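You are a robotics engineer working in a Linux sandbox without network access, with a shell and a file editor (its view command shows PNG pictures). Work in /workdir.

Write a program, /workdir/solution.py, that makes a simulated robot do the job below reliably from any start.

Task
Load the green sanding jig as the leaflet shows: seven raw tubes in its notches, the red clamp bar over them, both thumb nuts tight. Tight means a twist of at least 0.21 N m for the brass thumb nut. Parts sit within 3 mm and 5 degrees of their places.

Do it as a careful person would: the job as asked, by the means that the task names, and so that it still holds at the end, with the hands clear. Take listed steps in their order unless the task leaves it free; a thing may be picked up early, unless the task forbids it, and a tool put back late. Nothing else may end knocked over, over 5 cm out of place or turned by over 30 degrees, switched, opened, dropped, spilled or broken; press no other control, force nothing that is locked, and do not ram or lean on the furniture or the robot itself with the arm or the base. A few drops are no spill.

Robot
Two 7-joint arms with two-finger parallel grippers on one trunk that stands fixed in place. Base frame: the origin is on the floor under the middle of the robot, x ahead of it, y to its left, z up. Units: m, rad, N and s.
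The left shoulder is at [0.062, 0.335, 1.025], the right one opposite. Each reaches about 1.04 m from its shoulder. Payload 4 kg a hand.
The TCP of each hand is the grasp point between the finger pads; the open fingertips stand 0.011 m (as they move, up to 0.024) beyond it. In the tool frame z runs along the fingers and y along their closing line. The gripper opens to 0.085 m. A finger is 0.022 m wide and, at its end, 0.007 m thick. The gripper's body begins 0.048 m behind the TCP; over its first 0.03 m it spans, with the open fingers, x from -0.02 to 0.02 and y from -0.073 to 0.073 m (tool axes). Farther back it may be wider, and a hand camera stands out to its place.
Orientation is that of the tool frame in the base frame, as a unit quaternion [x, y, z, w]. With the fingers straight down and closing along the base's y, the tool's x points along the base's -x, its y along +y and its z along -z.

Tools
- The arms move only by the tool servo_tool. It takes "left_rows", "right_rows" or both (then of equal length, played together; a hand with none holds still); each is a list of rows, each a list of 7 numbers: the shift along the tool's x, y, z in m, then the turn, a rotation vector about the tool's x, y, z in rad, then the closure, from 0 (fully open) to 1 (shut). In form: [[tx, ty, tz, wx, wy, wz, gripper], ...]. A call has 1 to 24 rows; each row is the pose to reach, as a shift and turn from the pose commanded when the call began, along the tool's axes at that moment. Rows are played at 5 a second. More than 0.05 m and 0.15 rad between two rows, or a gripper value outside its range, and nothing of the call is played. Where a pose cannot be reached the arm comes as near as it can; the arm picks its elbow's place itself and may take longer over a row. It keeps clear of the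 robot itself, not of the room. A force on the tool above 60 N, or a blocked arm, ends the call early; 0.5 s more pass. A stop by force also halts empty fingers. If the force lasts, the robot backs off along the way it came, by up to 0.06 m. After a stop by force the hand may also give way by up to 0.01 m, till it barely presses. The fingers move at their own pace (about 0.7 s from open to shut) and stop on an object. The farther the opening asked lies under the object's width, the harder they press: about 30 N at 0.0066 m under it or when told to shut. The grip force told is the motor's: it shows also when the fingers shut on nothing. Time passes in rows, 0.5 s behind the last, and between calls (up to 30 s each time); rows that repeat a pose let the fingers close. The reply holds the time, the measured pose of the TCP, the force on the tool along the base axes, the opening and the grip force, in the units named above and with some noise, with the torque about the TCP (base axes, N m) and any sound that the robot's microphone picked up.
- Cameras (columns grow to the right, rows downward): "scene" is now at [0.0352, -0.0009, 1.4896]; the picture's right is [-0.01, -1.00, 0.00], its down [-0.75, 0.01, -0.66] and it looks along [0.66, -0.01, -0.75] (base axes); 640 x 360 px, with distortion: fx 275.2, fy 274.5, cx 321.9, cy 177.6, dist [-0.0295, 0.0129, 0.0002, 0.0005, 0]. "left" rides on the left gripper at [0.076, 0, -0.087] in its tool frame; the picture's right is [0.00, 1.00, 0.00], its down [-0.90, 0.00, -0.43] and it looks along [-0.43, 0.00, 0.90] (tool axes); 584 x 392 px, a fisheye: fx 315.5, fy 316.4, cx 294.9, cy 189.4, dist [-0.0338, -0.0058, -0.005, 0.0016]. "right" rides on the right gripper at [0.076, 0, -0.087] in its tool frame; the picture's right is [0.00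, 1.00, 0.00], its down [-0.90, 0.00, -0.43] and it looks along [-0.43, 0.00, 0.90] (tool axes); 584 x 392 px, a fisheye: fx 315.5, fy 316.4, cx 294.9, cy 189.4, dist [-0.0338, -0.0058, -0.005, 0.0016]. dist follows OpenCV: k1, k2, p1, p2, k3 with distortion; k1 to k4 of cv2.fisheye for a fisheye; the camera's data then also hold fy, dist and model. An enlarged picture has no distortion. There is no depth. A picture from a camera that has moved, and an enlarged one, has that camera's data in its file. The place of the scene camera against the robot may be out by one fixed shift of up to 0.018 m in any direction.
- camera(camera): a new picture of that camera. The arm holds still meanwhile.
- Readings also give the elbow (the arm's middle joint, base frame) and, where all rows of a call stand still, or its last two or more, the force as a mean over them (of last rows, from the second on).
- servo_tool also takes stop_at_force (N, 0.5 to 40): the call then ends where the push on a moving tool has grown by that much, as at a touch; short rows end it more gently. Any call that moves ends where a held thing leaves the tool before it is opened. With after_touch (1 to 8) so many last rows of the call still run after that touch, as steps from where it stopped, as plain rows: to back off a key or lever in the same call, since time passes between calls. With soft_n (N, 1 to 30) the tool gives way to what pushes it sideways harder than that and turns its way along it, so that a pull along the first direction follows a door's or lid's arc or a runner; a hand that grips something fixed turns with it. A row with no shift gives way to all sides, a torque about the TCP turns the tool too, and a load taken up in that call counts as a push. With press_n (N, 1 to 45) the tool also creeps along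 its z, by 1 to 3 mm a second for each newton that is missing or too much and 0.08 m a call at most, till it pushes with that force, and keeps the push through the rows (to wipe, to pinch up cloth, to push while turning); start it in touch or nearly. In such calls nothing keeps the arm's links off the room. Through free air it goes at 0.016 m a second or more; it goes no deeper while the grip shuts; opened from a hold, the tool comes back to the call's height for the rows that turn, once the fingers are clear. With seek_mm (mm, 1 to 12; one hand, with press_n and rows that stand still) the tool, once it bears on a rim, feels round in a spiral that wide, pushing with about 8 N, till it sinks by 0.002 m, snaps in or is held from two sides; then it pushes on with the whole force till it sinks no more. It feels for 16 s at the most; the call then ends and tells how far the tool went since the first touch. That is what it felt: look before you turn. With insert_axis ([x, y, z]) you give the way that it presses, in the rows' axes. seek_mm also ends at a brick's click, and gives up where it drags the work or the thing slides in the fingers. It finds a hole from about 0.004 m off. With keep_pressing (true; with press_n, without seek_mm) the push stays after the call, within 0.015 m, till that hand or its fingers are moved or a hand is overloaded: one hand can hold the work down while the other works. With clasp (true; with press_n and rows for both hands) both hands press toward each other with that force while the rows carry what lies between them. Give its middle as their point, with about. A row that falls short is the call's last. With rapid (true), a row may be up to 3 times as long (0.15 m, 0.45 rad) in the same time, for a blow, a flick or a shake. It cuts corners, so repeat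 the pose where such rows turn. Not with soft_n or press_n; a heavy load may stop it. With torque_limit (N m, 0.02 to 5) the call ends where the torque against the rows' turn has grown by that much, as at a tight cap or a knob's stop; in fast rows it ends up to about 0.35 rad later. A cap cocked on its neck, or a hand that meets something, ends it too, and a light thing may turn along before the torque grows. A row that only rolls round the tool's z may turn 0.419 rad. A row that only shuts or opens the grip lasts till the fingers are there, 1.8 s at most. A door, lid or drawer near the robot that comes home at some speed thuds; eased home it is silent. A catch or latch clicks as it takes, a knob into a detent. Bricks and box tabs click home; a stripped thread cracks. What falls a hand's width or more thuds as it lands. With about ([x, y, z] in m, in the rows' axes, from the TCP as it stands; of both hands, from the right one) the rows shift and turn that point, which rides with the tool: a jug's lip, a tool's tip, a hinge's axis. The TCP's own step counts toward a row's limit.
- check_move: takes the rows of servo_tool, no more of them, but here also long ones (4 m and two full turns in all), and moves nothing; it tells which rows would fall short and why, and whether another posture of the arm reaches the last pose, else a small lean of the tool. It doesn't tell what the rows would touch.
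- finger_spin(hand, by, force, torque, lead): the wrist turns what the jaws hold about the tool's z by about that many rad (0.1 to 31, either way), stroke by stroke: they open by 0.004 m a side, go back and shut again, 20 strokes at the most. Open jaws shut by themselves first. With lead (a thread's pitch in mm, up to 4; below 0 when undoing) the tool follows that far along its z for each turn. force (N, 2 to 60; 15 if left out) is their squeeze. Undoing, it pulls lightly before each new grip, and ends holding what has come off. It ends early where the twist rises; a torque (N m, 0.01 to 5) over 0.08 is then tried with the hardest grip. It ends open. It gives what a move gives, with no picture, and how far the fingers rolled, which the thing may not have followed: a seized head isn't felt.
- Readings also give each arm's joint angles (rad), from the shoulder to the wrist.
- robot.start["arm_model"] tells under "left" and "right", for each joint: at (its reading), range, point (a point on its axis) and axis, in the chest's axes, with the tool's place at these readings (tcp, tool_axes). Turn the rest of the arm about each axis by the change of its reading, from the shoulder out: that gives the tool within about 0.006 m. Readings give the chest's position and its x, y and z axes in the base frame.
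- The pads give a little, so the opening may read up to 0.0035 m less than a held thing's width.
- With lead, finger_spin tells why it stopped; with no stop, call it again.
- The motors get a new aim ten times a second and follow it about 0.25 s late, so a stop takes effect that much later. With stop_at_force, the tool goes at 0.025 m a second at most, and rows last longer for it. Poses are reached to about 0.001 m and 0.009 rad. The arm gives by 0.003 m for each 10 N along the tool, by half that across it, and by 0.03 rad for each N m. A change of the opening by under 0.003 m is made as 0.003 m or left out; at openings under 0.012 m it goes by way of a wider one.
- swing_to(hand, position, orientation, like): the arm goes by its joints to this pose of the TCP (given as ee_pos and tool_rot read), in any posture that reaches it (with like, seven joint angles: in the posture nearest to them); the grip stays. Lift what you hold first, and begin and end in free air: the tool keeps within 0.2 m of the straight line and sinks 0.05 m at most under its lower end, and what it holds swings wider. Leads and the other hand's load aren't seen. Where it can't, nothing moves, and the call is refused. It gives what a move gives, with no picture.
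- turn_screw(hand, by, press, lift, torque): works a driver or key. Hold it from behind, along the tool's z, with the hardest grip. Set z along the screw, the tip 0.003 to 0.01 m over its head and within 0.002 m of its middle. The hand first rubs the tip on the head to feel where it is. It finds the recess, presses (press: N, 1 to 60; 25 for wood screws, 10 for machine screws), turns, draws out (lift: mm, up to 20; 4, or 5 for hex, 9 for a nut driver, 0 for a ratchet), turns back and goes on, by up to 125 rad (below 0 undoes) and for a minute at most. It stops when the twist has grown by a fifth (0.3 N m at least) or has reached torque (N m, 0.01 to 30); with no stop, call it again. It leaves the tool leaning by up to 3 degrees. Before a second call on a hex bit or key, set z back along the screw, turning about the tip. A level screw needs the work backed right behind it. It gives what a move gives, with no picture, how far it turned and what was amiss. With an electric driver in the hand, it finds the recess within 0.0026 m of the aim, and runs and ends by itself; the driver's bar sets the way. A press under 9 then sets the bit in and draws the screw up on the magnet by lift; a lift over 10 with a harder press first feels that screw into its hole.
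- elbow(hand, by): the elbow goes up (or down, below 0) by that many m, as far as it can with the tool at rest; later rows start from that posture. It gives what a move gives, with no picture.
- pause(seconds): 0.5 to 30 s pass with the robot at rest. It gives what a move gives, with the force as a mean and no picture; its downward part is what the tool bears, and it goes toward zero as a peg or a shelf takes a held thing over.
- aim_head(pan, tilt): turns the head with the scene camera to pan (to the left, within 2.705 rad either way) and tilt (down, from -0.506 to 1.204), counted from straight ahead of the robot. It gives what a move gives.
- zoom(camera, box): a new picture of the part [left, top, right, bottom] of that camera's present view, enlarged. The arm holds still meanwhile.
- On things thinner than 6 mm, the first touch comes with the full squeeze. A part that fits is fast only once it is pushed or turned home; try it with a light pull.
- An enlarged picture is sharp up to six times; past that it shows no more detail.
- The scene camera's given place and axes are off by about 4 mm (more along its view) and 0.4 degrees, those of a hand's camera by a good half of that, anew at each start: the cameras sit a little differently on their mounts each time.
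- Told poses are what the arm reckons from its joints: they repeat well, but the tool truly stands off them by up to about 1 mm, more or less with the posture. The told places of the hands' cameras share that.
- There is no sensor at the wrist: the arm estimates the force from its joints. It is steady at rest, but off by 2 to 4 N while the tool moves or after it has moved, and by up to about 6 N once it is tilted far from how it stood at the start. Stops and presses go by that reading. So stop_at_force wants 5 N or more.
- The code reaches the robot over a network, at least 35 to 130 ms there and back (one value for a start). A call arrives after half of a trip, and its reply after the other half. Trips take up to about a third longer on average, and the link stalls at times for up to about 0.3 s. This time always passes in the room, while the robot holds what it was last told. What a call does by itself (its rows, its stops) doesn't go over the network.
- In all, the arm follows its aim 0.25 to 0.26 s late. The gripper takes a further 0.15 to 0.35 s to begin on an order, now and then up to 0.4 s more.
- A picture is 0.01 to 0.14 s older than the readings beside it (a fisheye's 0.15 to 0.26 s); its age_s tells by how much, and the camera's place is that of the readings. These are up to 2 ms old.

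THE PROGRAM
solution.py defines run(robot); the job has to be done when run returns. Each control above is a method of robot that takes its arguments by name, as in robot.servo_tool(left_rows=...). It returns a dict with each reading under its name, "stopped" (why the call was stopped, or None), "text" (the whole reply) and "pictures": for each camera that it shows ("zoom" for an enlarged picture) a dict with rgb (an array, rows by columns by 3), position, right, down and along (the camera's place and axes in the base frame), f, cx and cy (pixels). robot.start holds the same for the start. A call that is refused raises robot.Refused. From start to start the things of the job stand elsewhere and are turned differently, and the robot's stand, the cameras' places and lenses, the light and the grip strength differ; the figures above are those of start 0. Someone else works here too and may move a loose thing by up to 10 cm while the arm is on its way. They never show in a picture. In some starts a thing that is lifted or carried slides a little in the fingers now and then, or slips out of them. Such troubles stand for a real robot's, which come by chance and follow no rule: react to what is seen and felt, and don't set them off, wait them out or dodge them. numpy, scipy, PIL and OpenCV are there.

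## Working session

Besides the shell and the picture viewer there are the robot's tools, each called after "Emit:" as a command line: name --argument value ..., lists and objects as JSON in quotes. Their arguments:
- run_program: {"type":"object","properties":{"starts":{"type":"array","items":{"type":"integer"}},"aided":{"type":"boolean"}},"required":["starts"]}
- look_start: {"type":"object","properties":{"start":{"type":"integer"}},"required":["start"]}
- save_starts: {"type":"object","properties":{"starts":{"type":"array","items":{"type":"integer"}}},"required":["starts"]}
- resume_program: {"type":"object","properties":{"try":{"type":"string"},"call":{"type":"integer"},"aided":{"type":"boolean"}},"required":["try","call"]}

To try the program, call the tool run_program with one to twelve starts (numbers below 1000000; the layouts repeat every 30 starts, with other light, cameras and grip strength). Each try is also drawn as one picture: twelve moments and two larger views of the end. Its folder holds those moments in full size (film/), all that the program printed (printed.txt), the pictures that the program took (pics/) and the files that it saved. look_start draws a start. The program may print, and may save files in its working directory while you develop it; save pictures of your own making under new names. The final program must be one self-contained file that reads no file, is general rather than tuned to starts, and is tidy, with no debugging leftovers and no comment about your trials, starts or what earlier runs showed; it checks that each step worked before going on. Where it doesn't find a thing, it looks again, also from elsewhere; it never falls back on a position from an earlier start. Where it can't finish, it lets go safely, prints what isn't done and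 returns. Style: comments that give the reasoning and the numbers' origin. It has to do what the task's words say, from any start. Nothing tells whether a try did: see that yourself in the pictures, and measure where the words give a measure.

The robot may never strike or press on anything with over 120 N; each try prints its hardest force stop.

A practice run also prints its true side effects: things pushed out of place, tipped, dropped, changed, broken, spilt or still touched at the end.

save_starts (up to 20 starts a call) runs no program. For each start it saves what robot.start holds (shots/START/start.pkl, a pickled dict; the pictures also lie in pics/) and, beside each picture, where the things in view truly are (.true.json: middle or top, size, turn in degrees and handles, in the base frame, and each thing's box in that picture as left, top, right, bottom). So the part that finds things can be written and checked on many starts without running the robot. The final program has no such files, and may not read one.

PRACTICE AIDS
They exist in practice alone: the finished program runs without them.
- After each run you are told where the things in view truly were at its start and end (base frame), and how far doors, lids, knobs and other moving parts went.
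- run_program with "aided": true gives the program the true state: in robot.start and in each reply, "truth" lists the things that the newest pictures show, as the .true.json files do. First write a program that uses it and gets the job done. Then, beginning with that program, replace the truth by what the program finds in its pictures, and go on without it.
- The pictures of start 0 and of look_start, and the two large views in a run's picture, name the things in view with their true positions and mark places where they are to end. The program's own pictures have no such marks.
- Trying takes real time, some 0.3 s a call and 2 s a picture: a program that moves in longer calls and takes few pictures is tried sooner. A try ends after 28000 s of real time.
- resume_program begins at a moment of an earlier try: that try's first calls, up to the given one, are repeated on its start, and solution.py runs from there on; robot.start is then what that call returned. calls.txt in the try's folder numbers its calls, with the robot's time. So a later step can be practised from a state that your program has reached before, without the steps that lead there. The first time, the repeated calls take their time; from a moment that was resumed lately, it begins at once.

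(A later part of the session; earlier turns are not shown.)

```bash
cd /workdir && cat src/e_room.py src/f_plan.py
```

```text
# ---------------------------------------------------------------------------------- obstacles
class Boxes:
    """A set of boxes, or one such set for each of many poses."""

    def __init__(self, centres, axes, halves):
        self.centres, self.axes, self.halves = centres, axes, halves

    def __add__(self, other):
        return Boxes(*(np.concatenate(pair) for pair in zip(vars(self).values(), vars(other).values())))

    def placed(self, axes, centre):
        return Boxes(self.centres @ np.swapaxes(axes, -1, -2) + centre[..., None, :],
                     axes[..., None, :, :] @ self.axes, self.halves)

    def widened(self, by):
        return Boxes(self.centres, self.axes, self.halves + [by, by, 0])

    def clearance(self, fixed):
        """The least gap to a fixed set, measured along the boxes' own axes (never too large)."""
        offset = (fixed.centres - self.centres[..., None, :])[..., None, :]
        axes, halves = self.axes[..., None, :, :], self.halves[:, None, None, :]
        share = np.abs(np.swapaxes(axes, -1, -2) @ fixed.axes)
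        mine = np.abs(offset @ axes) - halves - fixed.halves[:, None] @ np.swapaxes(share, -1, -2)
        theirs = np.abs(offset @ fixed.axes) - fixed.halves[:, None] - halves @ share
        return np.maximum(mine, theirs).max(-1).min()


def boxes(*ranges):
    """Upright boxes, each given by its x, y and z range."""
    ranges = np.array(ranges, float)
    return Boxes(ranges.mean(2), np.tile(np.eye(3), (len(ranges), 1, 1)), np.ptp(ranges, axis=2) / 2)


# What stands fixed round the jig, as measured from it. The jig: plate, combs, end stops, studs
# and bolts. The leaflet leans back by 25 degrees. The shelf: front upright, upper boards, side.
JIG = boxes(((-0.158, 0.158), (-0.128, 0.128), (0, 0.010)),
            *[((x - 0.012, x + 0.012), (-0.099, 0.099), (0, 0.031)) for x in (-0.110, 0.110)],
            *[((x - 0.004, x + 0.004), (-0.1, 0.1), (0, 0.031)) for x in (-0.155, 0.155)],
            *[((x - 0.004, x + 0.004), (y - 0.004, y + 0.004), (0, z)) for x, y, z in STUDS],
            *[tuple(zip(bolt.min(0), bolt.max(0))) for bolt in BOLTS])
BENCH = boxes(((-0.2, 0.29), (-0.403, 0.347), (-0.7, 0)))
LEAFLET = boxes(((0, 0.1), (-0.21, 0.21), (0, 0.32))).placed(turn_y(np.radians(25)), np.array([0.162, 0, 0]))
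SHELF = boxes(((-0.148, -0.085), (0.355, 1.3), (-0.7, 1.3)), ((-0.148, 0.4), (0.355, 1.3), (0.28, 1.3)),
              ((-0.148, 0.4), (0.395, 1.3), (-0.7, 1.3)))
# A round thing gets a box a little under its diameter, since the corners overstate it.
SHAPES = {TUBE: boxes(((-0.15, 0.15), (-0.0055, 0.0055), (-0.0055, 0.0055))),
          BAR: boxes(((-0.127, 0.127), (-0.012, 0.012), (-0.006, 0.006))),
          NUT: boxes(((-0.0135, 0.0135), (-0.0135, 0.0135), (-0.008, 0.008))),
          CRADLE: boxes(((-0.104, 0.104), (-0.109, 0.109), (-0.011, -0.003)),
                        *[((x - 0.008, x + 0.008), (-0.109, 0.109), (-0.011, 0.011)) for x in (-0.096, 0.096)])}


def shape(thing):
    return SHAPES[thing.kind].placed(thing.axes, thing.centre)


def room_with(things):
    return sum(map(shape, things), JIG + BENCH + LEAFLET + SHELF)


@functools.lru_cache
def hand_shape(narrow, wide):
    """The space that a hand takes (tool frame) while its jaws move between two openings:
    fingertips, fingers, knuckles, body, camera and wrist."""
    # A finger swings on a link of 57 mm, so its tip draws back as it opens.
    tip = FINGERTIP - 0.05715 + np.sqrt(0.05715 ** 2 - (narrow / 2 - 0.0059) ** 2)
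    fingers = [((-0.011, 0.011), sorted([side * narrow / 2, side * (wide / 2 + thick)]), (tip - back, tip - front))
               for side in (-1, 1) for thick, front, back in ((0.007, 0, 0.006), (0.013, 0.006, 0.037))]
    return boxes(*fingers, ((-0.018, 0.018), (-wide / 2 - 0.034, wide / 2 + 0.034), (-0.048, tip - 0.037)),
                 ((-0.02, 0.02), (-0.073, 0.073), (-0.085, -0.048)),
                 ((-0.056, 0.097), (-0.046, 0.046), (-0.19, -0.08)),
                 ((-0.045, 0.045), (-0.045, 0.045), (-0.355, -0.19)))


def is_clear(body, start, goals, room, margin):
    """Whether a body that rides with the tool keeps this far from the room along straight legs."""
    def clearance(poses):
        return body.placed(attitude(poses).as_matrix(), poses[:, :3]).clearance(room)

    return clearance(start[None]) > margin and clearance(steps(start, goals, 0.015)) > margin


def can_travel(arm, poses, room):
    """Whether the empty hand can go from the gate through these poses."""
    return is_clear(hand_shape(FULL_GAP, FULL_GAP), arm.gate, poses, room, 0.005) and arm.can_follow(poses)


# ----------------------------------------------------------------------------------- planning
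# Costs rank the ways to move a thing: a deep, upright grip at its middle, with room to spare, is
# free, and 1 is about as bad as a grip 50 mm off the middle.
CARRY = 0.070                    # top of a nut on its stud; things are carried just over that
TURNING_X = -0.05                # over the jig at this x, a long thing turns clear of leaflet and shelf
TILTS = (0.0, 0.15, 0.3, 0.45, 0.6, -0.45)     # tilting gains reach, and keeps the hand off the leaflet
ROLLS = (0.0, 0.12, -0.12, 0.25, -0.25, 0.4, -0.4)
# How far beyond the TCP the thing's middle lies, and the cost: at the very tips it slips easily.
DEPTHS = ((0.0175, 0), (0.0195, 0.2), (0.0215, 0.6), (0.0232, 1.5))
# How much wider than the thing the jaws come down, the room wanted beside them, and the cost.
OPENINGS = ((0.018, 0.004, 0), (0.011, 0.002, 0.1), (0.0065, 0.0015, 0.25), (0.0055, 0, 1.5))
RELAY_COST = 3.0                 # of laying a thing aside and taking it a second time
DRAG_COST = 6.0                  # of drawing a thing free first
WORST_COST = 20.0
DRAGS = ((0, 0.025, 0), (0, -0.025, 0), (-0.05, 0, 0), (0.05, 0, 0), (-0.09, 0, 0))    # along and across a thing
RELEASE = {TUBE: 0.017, BAR: 0.032, NUT: 0.040}            # a finger has 15 mm between two seated tubes


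class Grip:
    """How a thing is held: how far along it, at what tilt, and how far beyond the TCP."""

    def __init__(self, kind, along, tilt, beyond):
        self.kind, self.along, self.tilt, self.beyond = kind, along, tilt, beyond
        self.width = 2 * kind.half[1]

    def hand(self, thing, roll):
        """The hand's pose that holds the thing so."""
        tilt = self.tilt + thing.pitch
        fingers = turn_z(thing.heading) @ [np.sin(tilt), np.cos(tilt) * np.sin(roll), -np.cos(tilt) * np.cos(roll)]
        return np.r_[thing.world(np.array([self.along, 0, 0])) - self.beyond * fingers, thing.heading, tilt, roll]

    def load(self):
        """The held thing's shape in the tool frame."""
        hand = self.hand(Thing(self.kind, np.zeros(5)), 0)
        back = attitude(hand).inv()
        return SHAPES[self.kind].placed(back.as_matrix(), back.apply(-hand[:3]))


@functools.lru_cache
def stances(arm, thing, rolls):
    """The ways for a hand to stand over a thing, as (cost, (thing with the hand's heading, roll))."""
    natural = arm.bearing(thing.centre)
    headings = np.arange(8) * np.pi / 8 if thing.kind is NUT else [thing.heading]
    turns = [wrap(heading + flip - natural) for heading in headings for flip in (0, np.pi)]
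    return [(0.3 * turn ** 2 + 5 * abs(roll), (thing.turned(natural + turn), roll))
            for turn in turns for roll in rolls if abs(turn) < 2.5]        # the last joint ends at 3 rad


class Transfer:
    """A way for one arm to take a thing, carry it over a target and put it there."""

    def __init__(self, arm, grip, opening, source, goal, cost):
        self.arm, self.grip, self.opening, self.cost = arm, grip, opening, cost
        (self.lying, take_roll), (self.target, self.roll) = source, goal
        self.take, self.put = grip.hand(self.lying, take_roll), grip.hand(self.target, self.roll)
        # Held off its middle, a thing may sag by 10 degrees.
        self.height = max(CARRY + 2 * grip.kind.half[2], self.lying.centre[2] + 0.01) + 0.25 * abs(grip.along)
        self.approach = above(self.take, self.take[2] + self.height + 0.01 - self.lying.centre[2])
        self.route = None

    def find_route(self, room):
        """Take the straight way if it is free, else turn the thing at the turning place."""
        arm, grip = self.arm, self.grip
        lifted = raised(self.take, self.height - self.lying.centre[2])
        over = raised(self.put, self.height - self.target.centre[2])
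        drawn_in, arrived, turned = (grip.hand(thing.at(TURNING_X, y, self.height), self.roll) for thing, y in
                                     ((self.lying, self.lying.centre[1]), (self.lying, 0), (self.target, 0)))
        if is_clear(hand_shape(0.05, 0.05), arm.gate, [self.approach], SHELF + LEAFLET, 0.008):
            for route in ([lifted, over], [lifted, arrived, turned, over], [lifted, drawn_in, arrived, turned, over]):
                if (arm.overreach(route).max() < 0
                        and is_clear(hand_shape(grip.width, grip.width) + grip.load, lifted, route[1:], room, 0.005)
                        and arm.can_follow([self.approach, self.take, *route, self.put, over, arm.gate])):
                    self.route = route
                    return True
        return False


def spare_places(kind, others):
    """Free places to lay a thing aside: for a tube the cradle's slots, 31 mm apart, and for the
    rest the bench left of the jig. There is to be room for a finger round them."""
    if kind is TUBE:
        places = [Thing(TUBE, [*cradle.world(np.array([x, 0.031 * k, 0.011])), cradle.heading, 0])
                  for cradle in others if cradle.kind is CRADLE for x in (0, -0.04) for k in range(3, -4, -1)]
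        others = [other for other in others if other.kind is not CRADLE]
    else:
        places = [Thing(kind, [x, y, kind.half[2], 0, 0]) for x in (-0.03, -0.1, 0.04) for y in (0.17, 0.21, 0.25)]
    return [place for place in places if all(shape(place).widened(0.014).clearance(shape(other)) > 0 for other in others)]


def plan_transfer(arms, thing, places, others, failures, bound=WORST_COST):
    """The best way to take the thing to one of the places (earlier ones preferred) or, failing
    that, to lay it aside where it is easier to take. failures are hand poses whose grips came to
    nothing. None if every way costs more than the bound."""
    kind, room = thing.kind, room_with(others)
    targets = [(rank, place) for rank, place in enumerate(places) if place.kind is kind]
    targets += [(RELAY_COST + 0.2 * rank, place) for rank, place in enumerate(spare_places(kind, others))
                if place.distance(thing) > 0.02]
    lift = SHAPES[kind].placed(thing.axes, thing.centre + np.outer(np.arange(0.012, CARRY, 0.006), UP))
    if any(lift.clearance(shape(other)) < -0.001 for other in others if other.kind is not CRADLE):
        return None              # something lies on top of it

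    def fits(arm, grip, stance, opening, margin):
        pose = grip.hand(*stance)
        top = above(pose, CARRY + 0.035)
        return (arm.overreach([pose, top]).max() < 0
                and is_clear(hand_shape(grip.width, opening), pose, [top], room.widened(margin), 0.0008))

    @functools.lru_cache(None)
    def goals(arm, grip):
        """The three best ways to put it down. Only a round tube may be rolled there."""
        options = [(rank + cost, goal) for rank, target in targets
                   for cost, goal in stances(arm, target, ROLLS if kind is TUBE else (0,))]
        options.sort(key=lambda option: option[0])
        return list(itertools.islice((option for option in options if fits(arm, grip, option[1], RELEASE[kind], 0)), 3))

    def distrust(pose):
        """A grip that failed gives way to others, and a thing that was missed to other things."""
        return sum(2 * (np.abs(pose - failure) < [0.008] * 3 + [0.1] * 3).all()
                   + 0.5 * (np.abs((failure[:3] - thing.centre) @ thing.axes)[:2] < kind.half[:2] + 0.005).all()
                   for failure in failures)

    # Best first: a way to take it is checked only when its turn comes, then paired with ways to put it.
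    queue, tie = [], itertools.count()
    offsets = [0] if kind is NUT else np.linspace(-0.8, 0.8, 13) * kind.half[0]
    for along, tilt, (beyond, shallow), arm in itertools.product(offsets, TILTS, DEPTHS, arms):
        grip = Grip(kind, along, tilt, beyond)
        cost = (250 * along ** 2 + 10 * abs(along) + max(1.5 * tilt, -3 * tilt) + shallow
                + 3 * np.hypot(*(thing.centre - arm.shoulder)[:2]))
        queue += [(cost + awkward + narrow, next(tie), arm, grip, source, spare, margin, None)
                  for awkward, source in stances(arm, thing, ROLLS if kind is TUBE else ROLLS[:3])
                  for spare, margin, narrow in OPENINGS]
    heapq.heapify(queue)
    paired = set()
    while queue and queue[0][0] < bound:
        cost, _, arm, grip, source, spare, margin, goal = heapq.heappop(queue)
        if goal is not None:
            transfer = Transfer(arm, grip, grip.width + spare, source, goal, cost)
            if transfer.find_route(room):
                return transfer
        elif (grip, source) not in paired and fits(arm, grip, source, grip.width + spare, margin):
            paired.add((grip, source))
            cost += distrust(grip.hand(*source))
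            for extra, goal in goals(arm, grip):
                heapq.heappush(queue, (cost + extra, next(tie), arm, grip, source, spare, margin, goal))
    return None


def plan_drag(arm, thing, places, others, bound):
    """For a thing that leaves the fingers little room: hand poses that bring the shut fingertips
    down on its back and draw it to where taking it costs less than the bound. Else None."""
    kind, room = thing.kind, room_with(others)
    for shift in np.array(DRAGS) @ turn_z(wrap(thing.heading, np.pi)).T:
        moved = thing.at(*(thing.centre + shift))
        swept = SHAPES[kind].placed(thing.axes, np.linspace(thing.centre, moved.centre, 9)[1:] + 0.002 * UP)
        on_bench = (np.abs(moved.centre - BENCH.centres[0]) < BENCH.halves[0] - 0.03)[:2].all()
        if not (on_bench and swept.clearance(room) > -0.002 and plan_transfer([arm], moved, places, others, [], bound)):
            continue
        ways = sorted(stances(arm, thing, (0,)), key=lambda way: way[0])
        for tilt, along, (_, stance) in itertools.product(TILTS, (0, -0.4, 0.4), ways):
            start = Grip(kind, along * kind.half[0], tilt, FINGERTIP + kind.half[2] + 0.011 * abs(tilt)).hand(*stance)
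            end = start + np.r_[shift, 0, 0, 0]
            poses = [above(start, 0.115), start, end, above(end, 0.115)]
            if is_clear(hand_shape(0, 0), arm.gate, poses, room, 0) and arm.can_follow(poses):
                return poses[:3]
    return None


def plan_looks(arm, lying, along, room):
    """Two poses, 0.12 m apart and 0.2 m up, from which the hand sees in stereo the half that it
    is to grip, end included, and the points that the pictures should take in. None if there is
    no room for them."""
    half = lying.kind.half[0] * (-1 if along < -0.03 else 1)
    if lying.kind is NUT:
        lying, half = lying.turned(arm.bearing(lying.centre)), 0
    frame = lying.world(block(half / 2 + (abs(half) / 2 + 0.03) * ACROSS, (-0.03, 0.03), (0,)))
    for turn, shift, tilt in itertools.product((0, 0.6, -0.6, 1.2, -1.2), (0, -0.06, 0.06, -0.11, 0.11), (0.4, 0.2, 0.6)):
        poses = [arm.viewing(lying.world(np.array([0.6 * half, shift + side, 0])), lying.heading + turn, tilt, 0.2)
                 for side in (0.06, -0.06)]
        if can_travel(arm, poses + [arm.gate], room):
            return poses, frame
    return None
```

```bash
cd /workdir && cat src/g_job.py
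```

```text
# ------------------------------------------------------------------------------------ the job
AHEAD = 0.70                     # only where the head begins to look: a bench within the arms' reach
BENCH_HALVES = [block(ACROSS * 0.23 - 0.02, y, (0.01,)) for y in ((-0.42, 0.1), (-0.13, 0.36))]
# Views of the jig for a hand's calibration, as x, y, heading, tilt and height. They differ widely
# in heading, so that the mounting error can be told from the jig's place.
CALIBRATION_VIEWS = ((-0.06, 0, -0.4, 0.35, 0.25), (0.07, 0, 0, 0.45, 0.25), (-0.06, -0.02, 0.7, 0.25, 0.22),
                     (-0.04, -0.07, 1.5, 0.3, 0.2), (-0.04, 0.06, 1.5, 0.45, 0.2))
# What has to be free for tubes and bar to go in.
WORK_SPACE = boxes(((-0.15, 0.15), (-0.10, 0.10), (0.011, 0.1)), ((-0.125, -0.095), (-0.13, 0.13), (0.011, 0.1)))
# How far from its place a seated thing may seem to the head. The stops hold a tube to 1 mm, while
# one that rides on a stop seems at least 7 mm off. A nut seems to move by 6 mm as it runs down.
SEATED = {TUBE: 0.0055, BAR: 0.004, NUT: 0.012}
LEAD = 0.00125                   # the pitch of an M8 thread
NUT_SEAT = 0.0545                # a nut's middle when it bears on the bar, 37.7 rad down the thread
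RUN_DOWN = 34                    # rad: leaves 0.7 mm, since a nut that bears alone levers the bar up
TIGHT = 0.21                     # N m, as asked


class Job:
    def __init__(self, robot):
        self.robot = robot
        self.arms = [Arm(robot, side, (AHEAD, 0, 0)) for side in ('left', 'right')]
        self.head, self.calibrated = None, False
        self.empty = [place for kind in PLACES for place in PLACES[kind]]      # in the leaflet's order
        self.spun = {}           # for each stud that a nut has sunk onto, how far that is run down
        self.twists = {}         # for each such stud, the twists with which its nut has resisted
        self.failures = []       # hand poses of grips that came to nothing
        self.doubted = []        # things that were let go again because their ends did not show
        self.setbacks = self.drags = 0         # both since a place was last filled

    def work(self):
        for _ in range(40):      # ten things, with room for relays and second goes
            try:
                if not self.calibrated:
                    self.find_jig()
                things = self.survey()
                if self.empty:
                    self.load(things)
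                elif self.undone():
                    self.tighten()
                else:
                    return
            except (Setback, self.robot.Refused) as setback:
                print('Looking again: %s' % setback)
                self.setbacks += 1
            for arm in self.arms:
                arm.withdraw()
            if self.setbacks > 10:
                break
        raise Trouble('go after go went wrong')

    def undone(self):
        """What is not done, in words."""
        missing = ['%d %s(s) not in place' % (count, kind.name) for kind in PLACES
                   if (count := sum(place.kind is kind for place in self.empty))]
        return missing + ['the %s nut not tight' % arm.side for arm, place in zip(self.arms, PLACES[NUT])
                          if not self.is_tight(place)]

    # Looking

    def find_jig(self):
        """Clear the head's view, find the jig and calibrate all three cameras on it."""
        for arm in self.arms:
            arm.move(np.r_[arm.park_pose[0], arm.pose[1:]])    # straight back first: the shelf is beside it
            arm.park()
        if not any(self.calibrate_head(pan) for pan in (0, 0.35, -0.35)):
            raise Trouble('the head does not find the jig')
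        for arm in self.arms:
            arm.eye.setting[:3] = self.head.jig
            if not any(self.calibrate_hand(arm, shift) for shift in (0, -0.03)):
                raise Trouble('the %s hand does not make out the jig' % arm.side)
        self.calibrated = True

    def calibrate_head(self, pan):
        self.robot.aim_head(pan=pan, tilt=0.84)                # the bench lies 0.75 m below the head
        raw = self.robot.camera(camera='scene')['pictures']['scene']
        head = self.head = Camera(self.robot, 'scene', raw, (AHEAD, AHEAD * np.tan(pan), 0))
        wide = head.look(block((-0.3, 0.3), (-0.55, 0.5), (0,)))
        if spot_jig(head, [wide], 0.2, 0.008, np.radians(np.arange(-12, 13, 4))) < 0.25:
            return False
        views = [head.look(part) for part in [PLATE] + BENCH_HALVES]
        spot_jig(head, views, 0.016, 0.002, np.radians(np.arange(-3, 4)))
        return calibrate(head, views) > 0.35

    def calibrate_hand(self, arm, shift):
        views = []
        arm.go(arm.gate)
        for x, y, heading, tilt, height in CALIBRATION_VIEWS:
            arm.go(arm.viewing(np.array([x + shift, -arm.sign * y, 0.01]), -arm.sign * heading, tilt, height))
            views.append(arm.eye.look(block(0.16 * ACROSS, 0.13 * ACROSS, (0.01,))))
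        arm.withdraw()
        spot_jig(arm.eye, views, 0.04, 0.002)                  # the head's idea may be 2 cm out
        return calibrate(arm.eye, views) > 0.35

    @property
    def seats(self):
        """The places that a thing can sit in: a nut counts only where it was felt to sink."""
        return PLACES[TUBE] + PLACES[BAR] + list(self.spun)

    def seat_of(self, thing):
        return next((place for place in self.seats if thing.distance(place) < SEATED[place.kind]), None)

    def survey(self):
        """Look at the whole bench and note which places are empty; returns the things seen."""
        things = find_things([self.head.look(half) for half in BENCH_HALVES], self.seats)
        if all(place.kind is not TUBE for place in self.empty) and PLACES[BAR][0] in map(self.seat_of, things):
            # The tubes were seen seated before the bar went on, and under it they cannot move.
            things = [thing for thing in things if thing.kind is not TUBE] + PLACES[TUBE]
        taken = [self.seat_of(thing) for thing in things]
        empty = [place for kind in PLACES for place in PLACES[kind] if place not in taken]
        if len(empty) < len(self.empty):
            self.setbacks = self.drags = 0
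        self.empty = empty
        for nut, place in zip(things, taken):
            if self.spun.get(place):
                self.check_run_down(nut, place)
        return things

    def search(self, kind, things):
        """Look over the bench with the hands' cameras for a thing that the head does not see."""
        for arm in self.arms[::-1 if kind is TUBE else 1]:
            views = []
            for x, y in itertools.product((0.1, -0.1), (0.26, 0.17, 0.05)):
                target = np.array([x, arm.sign * y, 0.01])
                pose = arm.viewing(target, 0, 0.35, 0.27)
                if can_travel(arm, [pose], room_with(things)):
                    arm.go(arm.gate, pose)
                    views.append(arm.eye.look(target + block((-0.12, 0.12), (-0.15, 0.15), (0,))))
            arm.withdraw()
            found = [thing for thing in (find_things(views, self.seats, 0.35) if views else [])
                     if thing.kind is kind and not self.seat_of(thing) and all(thing.distance(seen) > 0.02 for seen in things)]
            if found:
                return found
        self.setbacks += 3       # a third search would show no more than two
        raise Setback('no loose %s is to be seen' % kind.name)

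    # Loading

    def load(self, things):
        """Move one thing: what lies in the way first, else one of the kind that is due."""
        due = self.empty[0].kind
        loose = [thing for thing in things if thing.kind is not CRADLE
                 and (not self.seat_of(thing) or thing.kind is BAR and due is TUBE)]
        # A seat fixes a thing's pose better than the head can see it.
        things = [thing if thing in loose else self.seat_of(thing) or thing for thing in things]
        in_the_way = [thing for thing in loose if shape(thing).clearance(WORK_SPACE) < 0]
        wanted = in_the_way or [thing for thing in loose if thing.kind is due] or self.search(due, things)
        things = things + [thing for thing in wanted if thing not in things]
        places = [place for place in self.empty if place.kind is due and len(in_the_way) < 2]
        arm, thing, (poses, frame) = self.choose(sorted(wanted, key=lambda thing: -thing.centre[1]), things, places)

        arm.go(arm.gate, gap=FULL_GAP)
        views = []
        for pose in poses:
            arm.go(pose)
            views.append(arm.eye.look(frame))
        # The neighbours are measured too, and one of them goes first if it is in the way.
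        near = [thing] + [other for other in loose if other is not thing and shape(other).clearance(shape(thing)) < 0.025]
        measured = {old: located(old, views, things) for old in near}
        if measured[thing] is None or thing.kind is NUT and self.seat_of(measured[thing]):
            self.failures.append(np.r_[thing.centre, 0, 0, 0])
            raise Setback('the %s is not where it was seen' % thing.kind.name)
        things = [measured.get(old) or old for old in things]
        for thing in filter(None, measured.values()):
            others = [other for other in things if other is not thing]
            transfer = plan_transfer([arm], thing, places, others, self.failures)
            # Each further drag has to gain more, or a tube would be drawn on to the bench's edge.
            bound = transfer.cost - DRAG_COST * (1 + self.drags) if transfer else WORST_COST
            drag = bound > 2 and plan_drag(arm, thing, places, others, bound)
            if drag:
                return self.drag(arm, *drag)
            if transfer:
                if not can_travel(arm, [poses[-1], transfer.approach], room_with(others)):
                    arm.go(arm.gate)
                self.failures.append(transfer.take)            # till it has worked
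                self.pick(transfer)
                self.put(transfer)
                self.failures.pop()
                return
        self.failures.append(np.r_[near[0].centre, 0, 0, 0])
        raise Setback('there is no room to take the %s' % near[0].kind.name)

    def choose(self, wanted, things, places):
        """The easiest of the wanted things, the arm for it, and how that arm is to look at it."""
        room, best = room_with(things), None
        for bound in (5, 8, WORST_COST):       # a low bound ends the search early for a hard thing
            for thing in wanted:
                others = [other for other in things if other is not thing]
                transfer = plan_transfer(self.arms, thing, places, others, self.failures, bound)
                looks = transfer and plan_looks(transfer.arm, transfer.lying, transfer.grip.along, room)
                if looks:
                    best, bound = (transfer.arm, thing, looks), transfer.cost - 0.2
            if best:
                return best
        # The head only guesses heights, so a close look may still show a way. Each go tries another.
        options = [(arm, thing, looks) for thing in wanted
                   for arm in sorted(self.arms, key=lambda arm: -arm.sign * thing.centre[1])
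                   if (looks := plan_looks(arm, min(stances(arm, thing, (0,)), key=lambda stance: stance[0])[1][0], 0, room))]
        if not options:
            raise Trouble('the hands cannot get near a loose %s' % wanted[0].kind.name)
        return options[self.setbacks % len(options)]

    def drag(self, arm, over, start, end):
        """The pads have more friction than the bench, so a thing follows when they bear on it."""
        self.drags, self.setbacks = self.drags + 1, self.setbacks + 1
        arm.go(arm.gate, over, gap=0)
        arm.go(raised(start, 0.008), step=0.005, stop_at_force=10)
        if arm.move(raised(start, -0.014), step=0.002, stop_at_force=TOUCH):
            arm.move(np.r_[end[:2], arm.pose[2], end[3:]], step=0.004, press_n=8)

    def pick(self, transfer):
        arm, lying = transfer.arm, transfer.lying
        arm.go(transfer.approach, gap=transfer.opening)
        arm.go(transfer.take, step=0.005, stop_at_force=10)
        arm.set_gap(0)
        self.check_grip(transfer)
        # A long thing that has shifted lengthwise feels just the same, but would sweep a wider
        # path, so the head looks for one of its ends. If the next go finds the thing at the very
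        # same spot, it had not shifted, and the arm merely hides its ends.
        if lying.kind is not NUT and all(lying.distance(old) > 0.01 for old in self.doubted):
            if not lying.shows_an_end(self.head.look(lying.world(lying.kind.corners * 1.3))):
                self.doubted.append(lying)
                raise Setback('the %s may have shifted' % lying.kind.name)
        arm.go(*transfer.route, step=0.025)
        self.check_grip(transfer)

    def check_grip(self, transfer):
        # The pads give, so the opening may read 3.5 mm under the thing's width.
        if not -0.0045 < transfer.arm.gap - transfer.grip.width < 0.002:
            raise Setback('the fingers do not hold the %s' % transfer.grip.kind.name)

    def put(self, transfer):
        arm, kind, put = transfer.arm, transfer.grip.kind, transfer.put
        place = next((place for place in PLACES[kind] if transfer.target.distance(place) < 0.001), None)
        if kind is TUBE:
            arm.move(raised(put, 0.016), step=0.005, stop_at_force=8)      # free air down to 7 mm over the stops
        if kind is BAR and place:
            put = self.start_on_studs(arm, put)
        # The bar rubs on the studs with up to 10 N.
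        arm.move(raised(put, -0.002), step=0.002, stop_at_force=14 if kind is BAR else TOUCH)
        if kind is NUT and place and arm.pose[2] > put[2] + 0.004:
            # The bore is only 0.5 mm wider than the stud, so it may have to be felt for.
            down = arm.told_rotation.inv().apply(-UP)
            arm.play([[0, 0, 0, 0, 0, 0, 1]] * 5, press_n=TOUCH, seek_mm=4, insert_axis=down.tolist())
        self.check_grip(transfer)
        # On top of a stud or of the combs it stands 9 mm high or more; less is a slide in the fingers.
        if arm.pose[2] > put[2] + 0.0065:
            if not arm.move(transfer.route[-1], step=0.005, stop_at_force=15):
                arm.go(*transfer.route[::-1], step=0.025)
            raise Setback('the %s does not go down into its place' % kind.name)
        if kind is NUT and place:
            self.spun[place], self.twists[place] = 0.0, []
        arm.set_gap(RELEASE[kind])

    def start_on_studs(self, arm, put):
        """Get both of the bar's holes 4 mm onto the studs; returns the pose straight below.
        The bar pivots in the fingers under 3 N at one end, so one hole may go on alone unfelt,
        and farther down the bar would jam askew. A sway swings the other hole over its stud."""
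        sway = np.array([0.003, 0, 0, 0, 0, 0])
        for shift in np.vstack([[0, 0, 0], ring(0.002, 6), ring(0.004, 12)]):      # a hole catches from 1.2 mm off
            pose = raised(put, 0.022) + np.r_[shift, 0, 0, 0]
            arm.go(raised(pose, 0.01), step=0.005, stop_at_force=14)
            if not arm.move(pose, step=0.002, stop_at_force=TOUCH):
                arm.move(pose + sway, pose - sway, pose, step=0.001)
                return np.r_[arm.pose[:2], put[2:]]
        return put

    # Tightening

    def is_tight(self, place):
        """One stroke's reading scatters by 0.07 N m, so two have to reach the asked twist."""
        return sum(twist >= TIGHT for twist in self.twists.get(place, [])) >= 2

    def tighten(self):
        """Run both nuts down, then tighten them by turns, so that the bar stays level."""
        pairs = list(zip(self.arms, PLACES[NUT]))
        for arm, place in pairs:
            if self.spun[place] < RUN_DOWN - 0.3:
                self.run_down(arm, place)
        for _ in range(8):       # three strokes close the 0.7 mm
            for arm, place in pairs:
                self.twists[place].append(self.stroke(arm, place))
            if all(self.is_tight(place) for _, place in pairs):
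                return
        self.setbacks += 3
        raise Setback('the nuts do not yet resist enough')

    def straddle(self, arm, place, turn=0.0):
        """Bring the open jaws down round the disc of a nut, with their tips 2 mm over the bar."""
        z = max(NUT_SEAT, place.centre[2] - self.spun[place] / (2 * np.pi) * LEAD)
        pose = np.r_[place.centre[:2], z + 0.018, arm.bearing(place.centre) + turn, 0, 0]
        arm.go(arm.gate, raised(pose, 0.04), gap=0.045)
        arm.go(pose, step=0.005, stop_at_force=10)

    def leave(self, arm):
        """Rise off the nut and wait at the gate, out of the other hand's way."""
        arm.go(raised(arm.pose, 0.04), gap=0.045, step=0.015)
        arm.go(arm.gate)

    def run_down(self, arm, place):
        """Spin a nut down by count; the wrist's estimate is too rough to feel it land."""
        self.straddle(arm, place)
        for _ in range(8):       # a call ends after about 12 rad
            to_go = RUN_DOWN - self.spun[place]
            if to_go < 0.3:
                return self.leave(arm)
            reply = arm.read(self.robot.finger_spin(hand=arm.side, by=min(31, to_go), torque=0.3, lead=1000 * LEAD))
            self.spun[place] += abs(reply['fingers rolled'])
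        raise Setback('the %s nut does not run down' % arm.side)

    def check_run_down(self, nut, place):
        """The head's line of sight meets the stud at the nut's height, good to 2 mm. A nut that
        stands well above its seat has not followed the fingers, whatever twist they felt."""
        eye = nut.views[0].eye
        z = eye[2] + (nut.centre[2] - eye[2]) * (place.centre[0] - eye[0]) / (nut.centre[0] - eye[0])
        if z > NUT_SEAT + 0.003:
            self.spun[place], self.twists[place] = max(0, (place.centre[2] - z) / LEAD * 2 * np.pi), []
            self.setbacks += 3
            raise Setback('a nut has not come down onto the bar')

    def stroke(self, arm, place):
        """Roll a nut on by 1.2 rad with the hardest grip, which slips at about 0.3 N m and so
        cannot harm the thread. Returns the twist with which the nut resisted."""
        def mean_twist(count):
            readings = []
            for _ in range(count):
                if arm.play([[0, 0, 0, 0, 0, 0.06, arm.closure]]):
                    raise Setback('the %s hand was stopped on its nut' % arm.side)
                readings.append(arm.twist)
            return np.mean(readings)

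        self.straddle(arm, place, turn=0.6)
        arm.set_gap(0)
        if abs(arm.gap - 2 * NUT.half[1]) > 0.0045:
            del self.spun[place], self.twists[place]
            raise Setback('there is no nut on the %s stud' % arm.side)
        mean_twist(4)            # the pads take up the load
        # A reading scatters by 0.13 N m and holds the joint's own friction. So it is averaged,
        # and the same roll with open jaws is taken off.
        loaded = mean_twist(16)
        arm.set_gap(0.045)
        free = mean_twist(6)
        self.leave(arm)
        return loaded - free


def run(robot):
    job = Job(robot)
    try:
        job.work()
        print('Done: the jig is loaded and both nuts are tight.')
    except (Trouble, Setback, robot.Refused) as trouble:
        for arm in job.arms:
            with contextlib.suppress(Trouble, robot.Refused):
                arm.withdraw()
        print('Not done, as %s: %s.' % (trouble, ', '.join(job.undone())))
```

```bash
cd /workdir && cat src/z_debug.py mkres2.py lg.sh sm.sh tmp/e2.py tmp/notight.py; ls runs | tail -30
```

```text
# ===== dev only =====
import pickle, time
np.set_printoptions(suppress=True, linewidth=200, precision=1)
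DBG = dict(truth=None, clock=0, log=[], jig=None, n=0)
KN = {'raw tube': TUBE, 'red clamp bar': BAR, 'brass thumb nut': NUT, 'long wooden cradle': CRADLE}
LOG = open('log.txt', 'w')
_print = print
def print(*a):
    _print(*a, file=LOG, flush=True)
    if not str(a[0]).startswith((' ', '[', 'jig', 'end')): _print(*a)
def watch(o):
    """Report things that move while not held, and slides in the hand."""
    if DBG['jig'] is None or 'left_ee_pos' not in o: return
    T = truths(); old = DBG.get('last')
    hands = {s: (np.array(o[s + '_ee_pos']) - DBG['jig'], Rotation.from_quat(o[s + '_tool_rot']), o[s + '_grasp_force'] > 10 and o[s + '_finger_gap'] > 0.005) for s in ('left', 'right')}
    held = None
    for s, (p, R, grip) in hands.items():
        if grip and T:
            t = min([t for t in T if t.kind is not CRADLE], key=lambda t: np.linalg.norm(np.maximum(np.abs((p + R.apply([0, 0, 0.02]) - t.centre) @ t.axes) - t.kind.half, 0)))
            held = t; rel = np.r_[R.inv().apply(t.centre - p) * 1000, 0]
            was = DBG.get('rel')
            if was is not None and (np.abs(rel - was) > [1.9, 1.9, 1.9, 1.9]).any():
                print('      [%d] SLIDE %s %s -> %s z %.0f' % (DBG['n'], t.kind.name, was, rel, p[2] * 1000))
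            DBG['rel'] = rel
    if held is None: DBG['rel'] = None
    if old and held is None and not old[2]:
        for t in T:
            c = [u for u in old[0] if u.kind is t.kind]
            if c and len(c) == len([u for u in T if u.kind is t.kind]) and min(t.distance(u) for u in c) > 0.003:
                u = max(c, key=lambda u: min(u.distance(v) for v in T if v.kind is t.kind))
                near = lambda H: min(np.linalg.norm(h[0] - u.centre) for h in H.values()) * 1000
                print('      [%d] MOVED %s -> %s hand %.0f -> %.0f' % (DBG['n'], show(u), show(t), near(old[1]), near(hands)))
    DBG['last'] = T, hands, held
class Spy:
    def __init__(s, r): s.r = r; s.start = r.start; s.Refused = r.Refused
    def __getattr__(s, n):
        f = getattr(s.r, n)
        def g(**k):
            o = f(**k); DBG['n'] += 1
            if o.get('truth') is not None: DBG['truth'] = o['truth']
            DBG['clock'] = o.get('clock', DBG['clock'])
            watch(o)
            if n == 'finger_spin': print('      [%d] spin' % DBG['n'], o['fingers rolled'], o['stopped'])
            if o.get('stopped') and n != 'finger_spin': print('      [%d] stopped: %s' % (DBG['n'], o['stopped'][:75]))
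            snd = [l for l in o['text'].split('\n') if 'sound' in l or 'heard' in l]
            if snd: print('      [%d]' % DBG['n'], snd)
            return o
        return g
def true_jig(job):
    j = job.head.jig
    return np.array([0.685 + 0.05 * round((j[0] - 0.685) / 0.05), 0.028 + 0.05 * round((j[1] - 0.028) / 0.05), 0.74])
def truths():
    out = []
    for t in DBG['truth'] or []:
        if t['name'] in KN:
            c = np.array(t['centre']) - DBG['jig']
            if c[1] < 0.4: out.append(Thing(KN[t['name']], [*c, np.radians(t['yaw']), 0])); out[-1].tilt = t['tilt']
    return out
def err(a):
    c = [t for t in truths() if t.kind is a.kind]
    if not c: return 'no truth'
    b = min(c, key=lambda t: np.linalg.norm(t.centre - a.centre))
    return '%s h%.0f t%s' % ((a.centre - b.centre) * 1000, 0 if a.kind is NUT else wrap(a.heading - b.heading, np.pi) * 1000, b.tilt)
def show(t): return '%s%s' % (t.kind.name, t.pose * [1000, 1000, 1000, 57.3, 57.3])
def hook(owner, name):
    def deco(f):
        old = owner[name] if isinstance(owner, dict) else getattr(owner, name)
        new = lambda *a, **k: f(old, *a, **k)
        if isinstance(owner, dict): owner[name] = new
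        else: setattr(owner, name, new)
    return deco
@hook(View, '__init__')
def _(old, self, camera, told, rgb, f, centre):
    old(self, camera, told, rgb, f, centre)
    DBG['log'].append(dict(n=DBG['n'], cam=camera.name, told=told, rgb=cv2.imencode('.png', np.array(rgb))[1], f=f, centre=centre, truth=DBG['truth'], setting=camera.setting.copy(), grey=camera.grey))
@hook(Job, 'find_jig')
def _(old, job):
    old(job); DBG['jig'] = true_jig(job)
    print('jig', DBG['jig'] * 1000, *[(c.jig - np.r_[DBG['jig'][:2], 0]) * 1000 for c in [job.head] + [a.eye for a in job.arms]], 't %.0f' % DBG['clock'], *DBG['cal'])
@hook(Job, 'survey')
def _(old, job):
    things = old(job); T = truths()
    moved = [show(t) for t in T if DBG.get('T') and min([t.distance(o) for o in DBG['T'] if o.kind is t.kind] + [9]) > 0.003]
    DBG['T'] = T
    print('[%d] t %.0f survey %s seated %s moved %s' % (DBG['n'], DBG['clock'], ''.join(t.kind.name[0] for t in things),
          np.array([1000 * t.distance(job.seat_of(t)) for t in things if job.seat_of(t)]), moved))
    for t in things:
        if t.kind is NUT and job.seat_of(t): print('   nutx', (t.slid(t.views[0].eye, 0.062 if not job.spun[job.seat_of(t)] else NUT_SEAT).centre - job.seat_of(t).centre)[:2] * 1000, job.spun[job.seat_of(t)] > 0)
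    return things
@hook(globals(), 'located')
def _(old, thing, views, *a):
    r = old(thing, views, *a)
    print('   located', show(thing), 'err', err(thing), '->', r and (err(r), 'sup %.2f' % r.support, 'p%.0f' % (r.pitch * 1000)))
    return r
@hook(globals(), 'calibrate')
def _(old, camera, views):
    r = old(camera, views); DBG.setdefault('cal', []).append(round(r, 2)); return r
@hook(Thing, 'shows_an_end')
def _(old, t, view):
    r = old(t, view); steps = np.linspace(0.008, 0.022, 8)
    print('   end' if r else '   NOEND', t.kind.name, ' '.join('%.2f' % t.filling([view], way * (t.kind.half[0] + s * steps)).mean() for way in (1, -1) for s in (-1, 1)))
    return r
@hook(Job, 'pick')
def _(old, job, t):
    g = t.grip
    print('   [%d] %s along %.0f tilt %.2f beyond %.1f open %.0f h %.0f roll %.1f -> %s roll %.1f via %d' % (DBG['n'], t.arm.side, g.along * 1000, g.tilt, g.beyond * 1000, t.opening * 1000, t.take[3] * 57.3, t.take[5], show(t.target), t.roll, len(t.route) - 2))
    old(job, t)
    c = t.target.at(*(t.target.centre + t.route[-1][:3] - t.put[:3]))
    print('   [%d] carried gap %.1f expected-true %s' % (DBG['n'], t.arm.gap * 1000, err(c)))
@hook(Job, 'put')
def _(old, job, t):
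    old(job, t); print('   put expected-true', err(t.target))
@hook(Job, 'stroke')
def _(old, job, arm, place):
    r = old(job, arm, place)
    print('   [%d] stroke %s %.2f ' % (DBG['n'], arm.side, r), ' '.join('%s z%.0f y%.0f' % (t.kind.name, t.centre[2] * 1000, np.degrees(t.heading)) for t in sorted(truths(), key=lambda t: -t.centre[1]) if t.kind in (NUT, BAR)))
    return r
@hook(globals(), 'run')
def _(old, robot):
    t0 = time.time()
    try: old(Spy(robot))
    except Exception:
        import traceback; tb = traceback.format_exc(); _print(tb, file=LOG); _print('CRASH', tb.split('\n')[-2])
    finally:
        print('end t %.0f real %.0f' % (DBG['clock'], time.time() - t0), [show(t) for t in truths()] if DBG['jig'] is not None else '')
        pickle.dump(dict(log=DBG['log'], jig=DBG['jig']), open('views.pkl', 'wb'))
"""solution.py for resume_program without stored calibration: mkres2.py START [body.py ...]"""
import sys,pickle,glob
s=int(sys.argv[1])%30
st=pickle.load(open(f'shots/{s}/start.pkl','rb'))
code=''.join(open(f).read() for f in sorted(glob.glob('src/[a-k]_*.py')))+f'''
_run = run
def run(robot):
    start=dict(robot.pause(seconds=0.5))
    start['arm_model']={st['arm_model']!r}
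    start['pictures']={{n:robot.camera(camera=n)['pictures'][n] for n in ('left','right','scene')}}
    robot.start=start
    (go if 'go' in globals() else _run)(robot)
'''+open('src/z_debug.py').read()+''.join(open(f).read() for f in sys.argv[2:])
open('solution.py','w').write(code)
#!/bin/bash
# compact view of a run's log
sed -e 's/stopped: stopped in row/stop/; s/ (\(left\|right\) hand): the force on the.*//; s/  */ /g; s/\[ /[/g; s/expected-true/e/' "$@" | cut -c1-190
#!/bin/bash
for d in $(ls -dv runs/$1_start*); do echo "== ${d#*start} $(head -1 $d/log.txt | tr -s ' ')"; ./lg.sh $d/log.txt | grep "MOVED\|SLIDE\|Looking\|NOEND\|Not\|sound" | grep -v "MOVED nut\[-110"; done
@hook(Job, 'load')
def _(old, job, things):
    if not DBG.get('once'): job.setbacks = 1; DBG['once'] = 1
    if job.setbacks > 5 or job.empty[0].kind is NUT: raise Trouble('enough')
    old(job, things)
@hook(Arm, 'play')
def _(old, arm, rows, **k):
    r = old(arm, rows, **k)
    if arm.pose[2] < 0.06 and DBG['jig'] is not None: print('        ', arm.side, arm.pose * [1000, 1000, 1000, 57.3, 57.3, 57.3], k, [show(t) for t in truths() if t.kind is BAR])
    return r
Job.tighten = lambda job: job.twists.update({p: [1, 1] for p in PLACES[NUT]})
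030_start323
030_start324
030_start326
030_start327
030_start329
031_start1020
031_start1021
031_start1022
031_start1023
031_start1024
031_start1025
031_start1026
031_start1027
031_start1028
031_start1029
031_start1030
031_start1031
032_start1023
032_start1027
032_start1029
032_start1031
033_start1023
034_start1023
035_start1023
036_start1023
037_start1029
038_start1029
039_start1029
040_start1029
041_start1023
```

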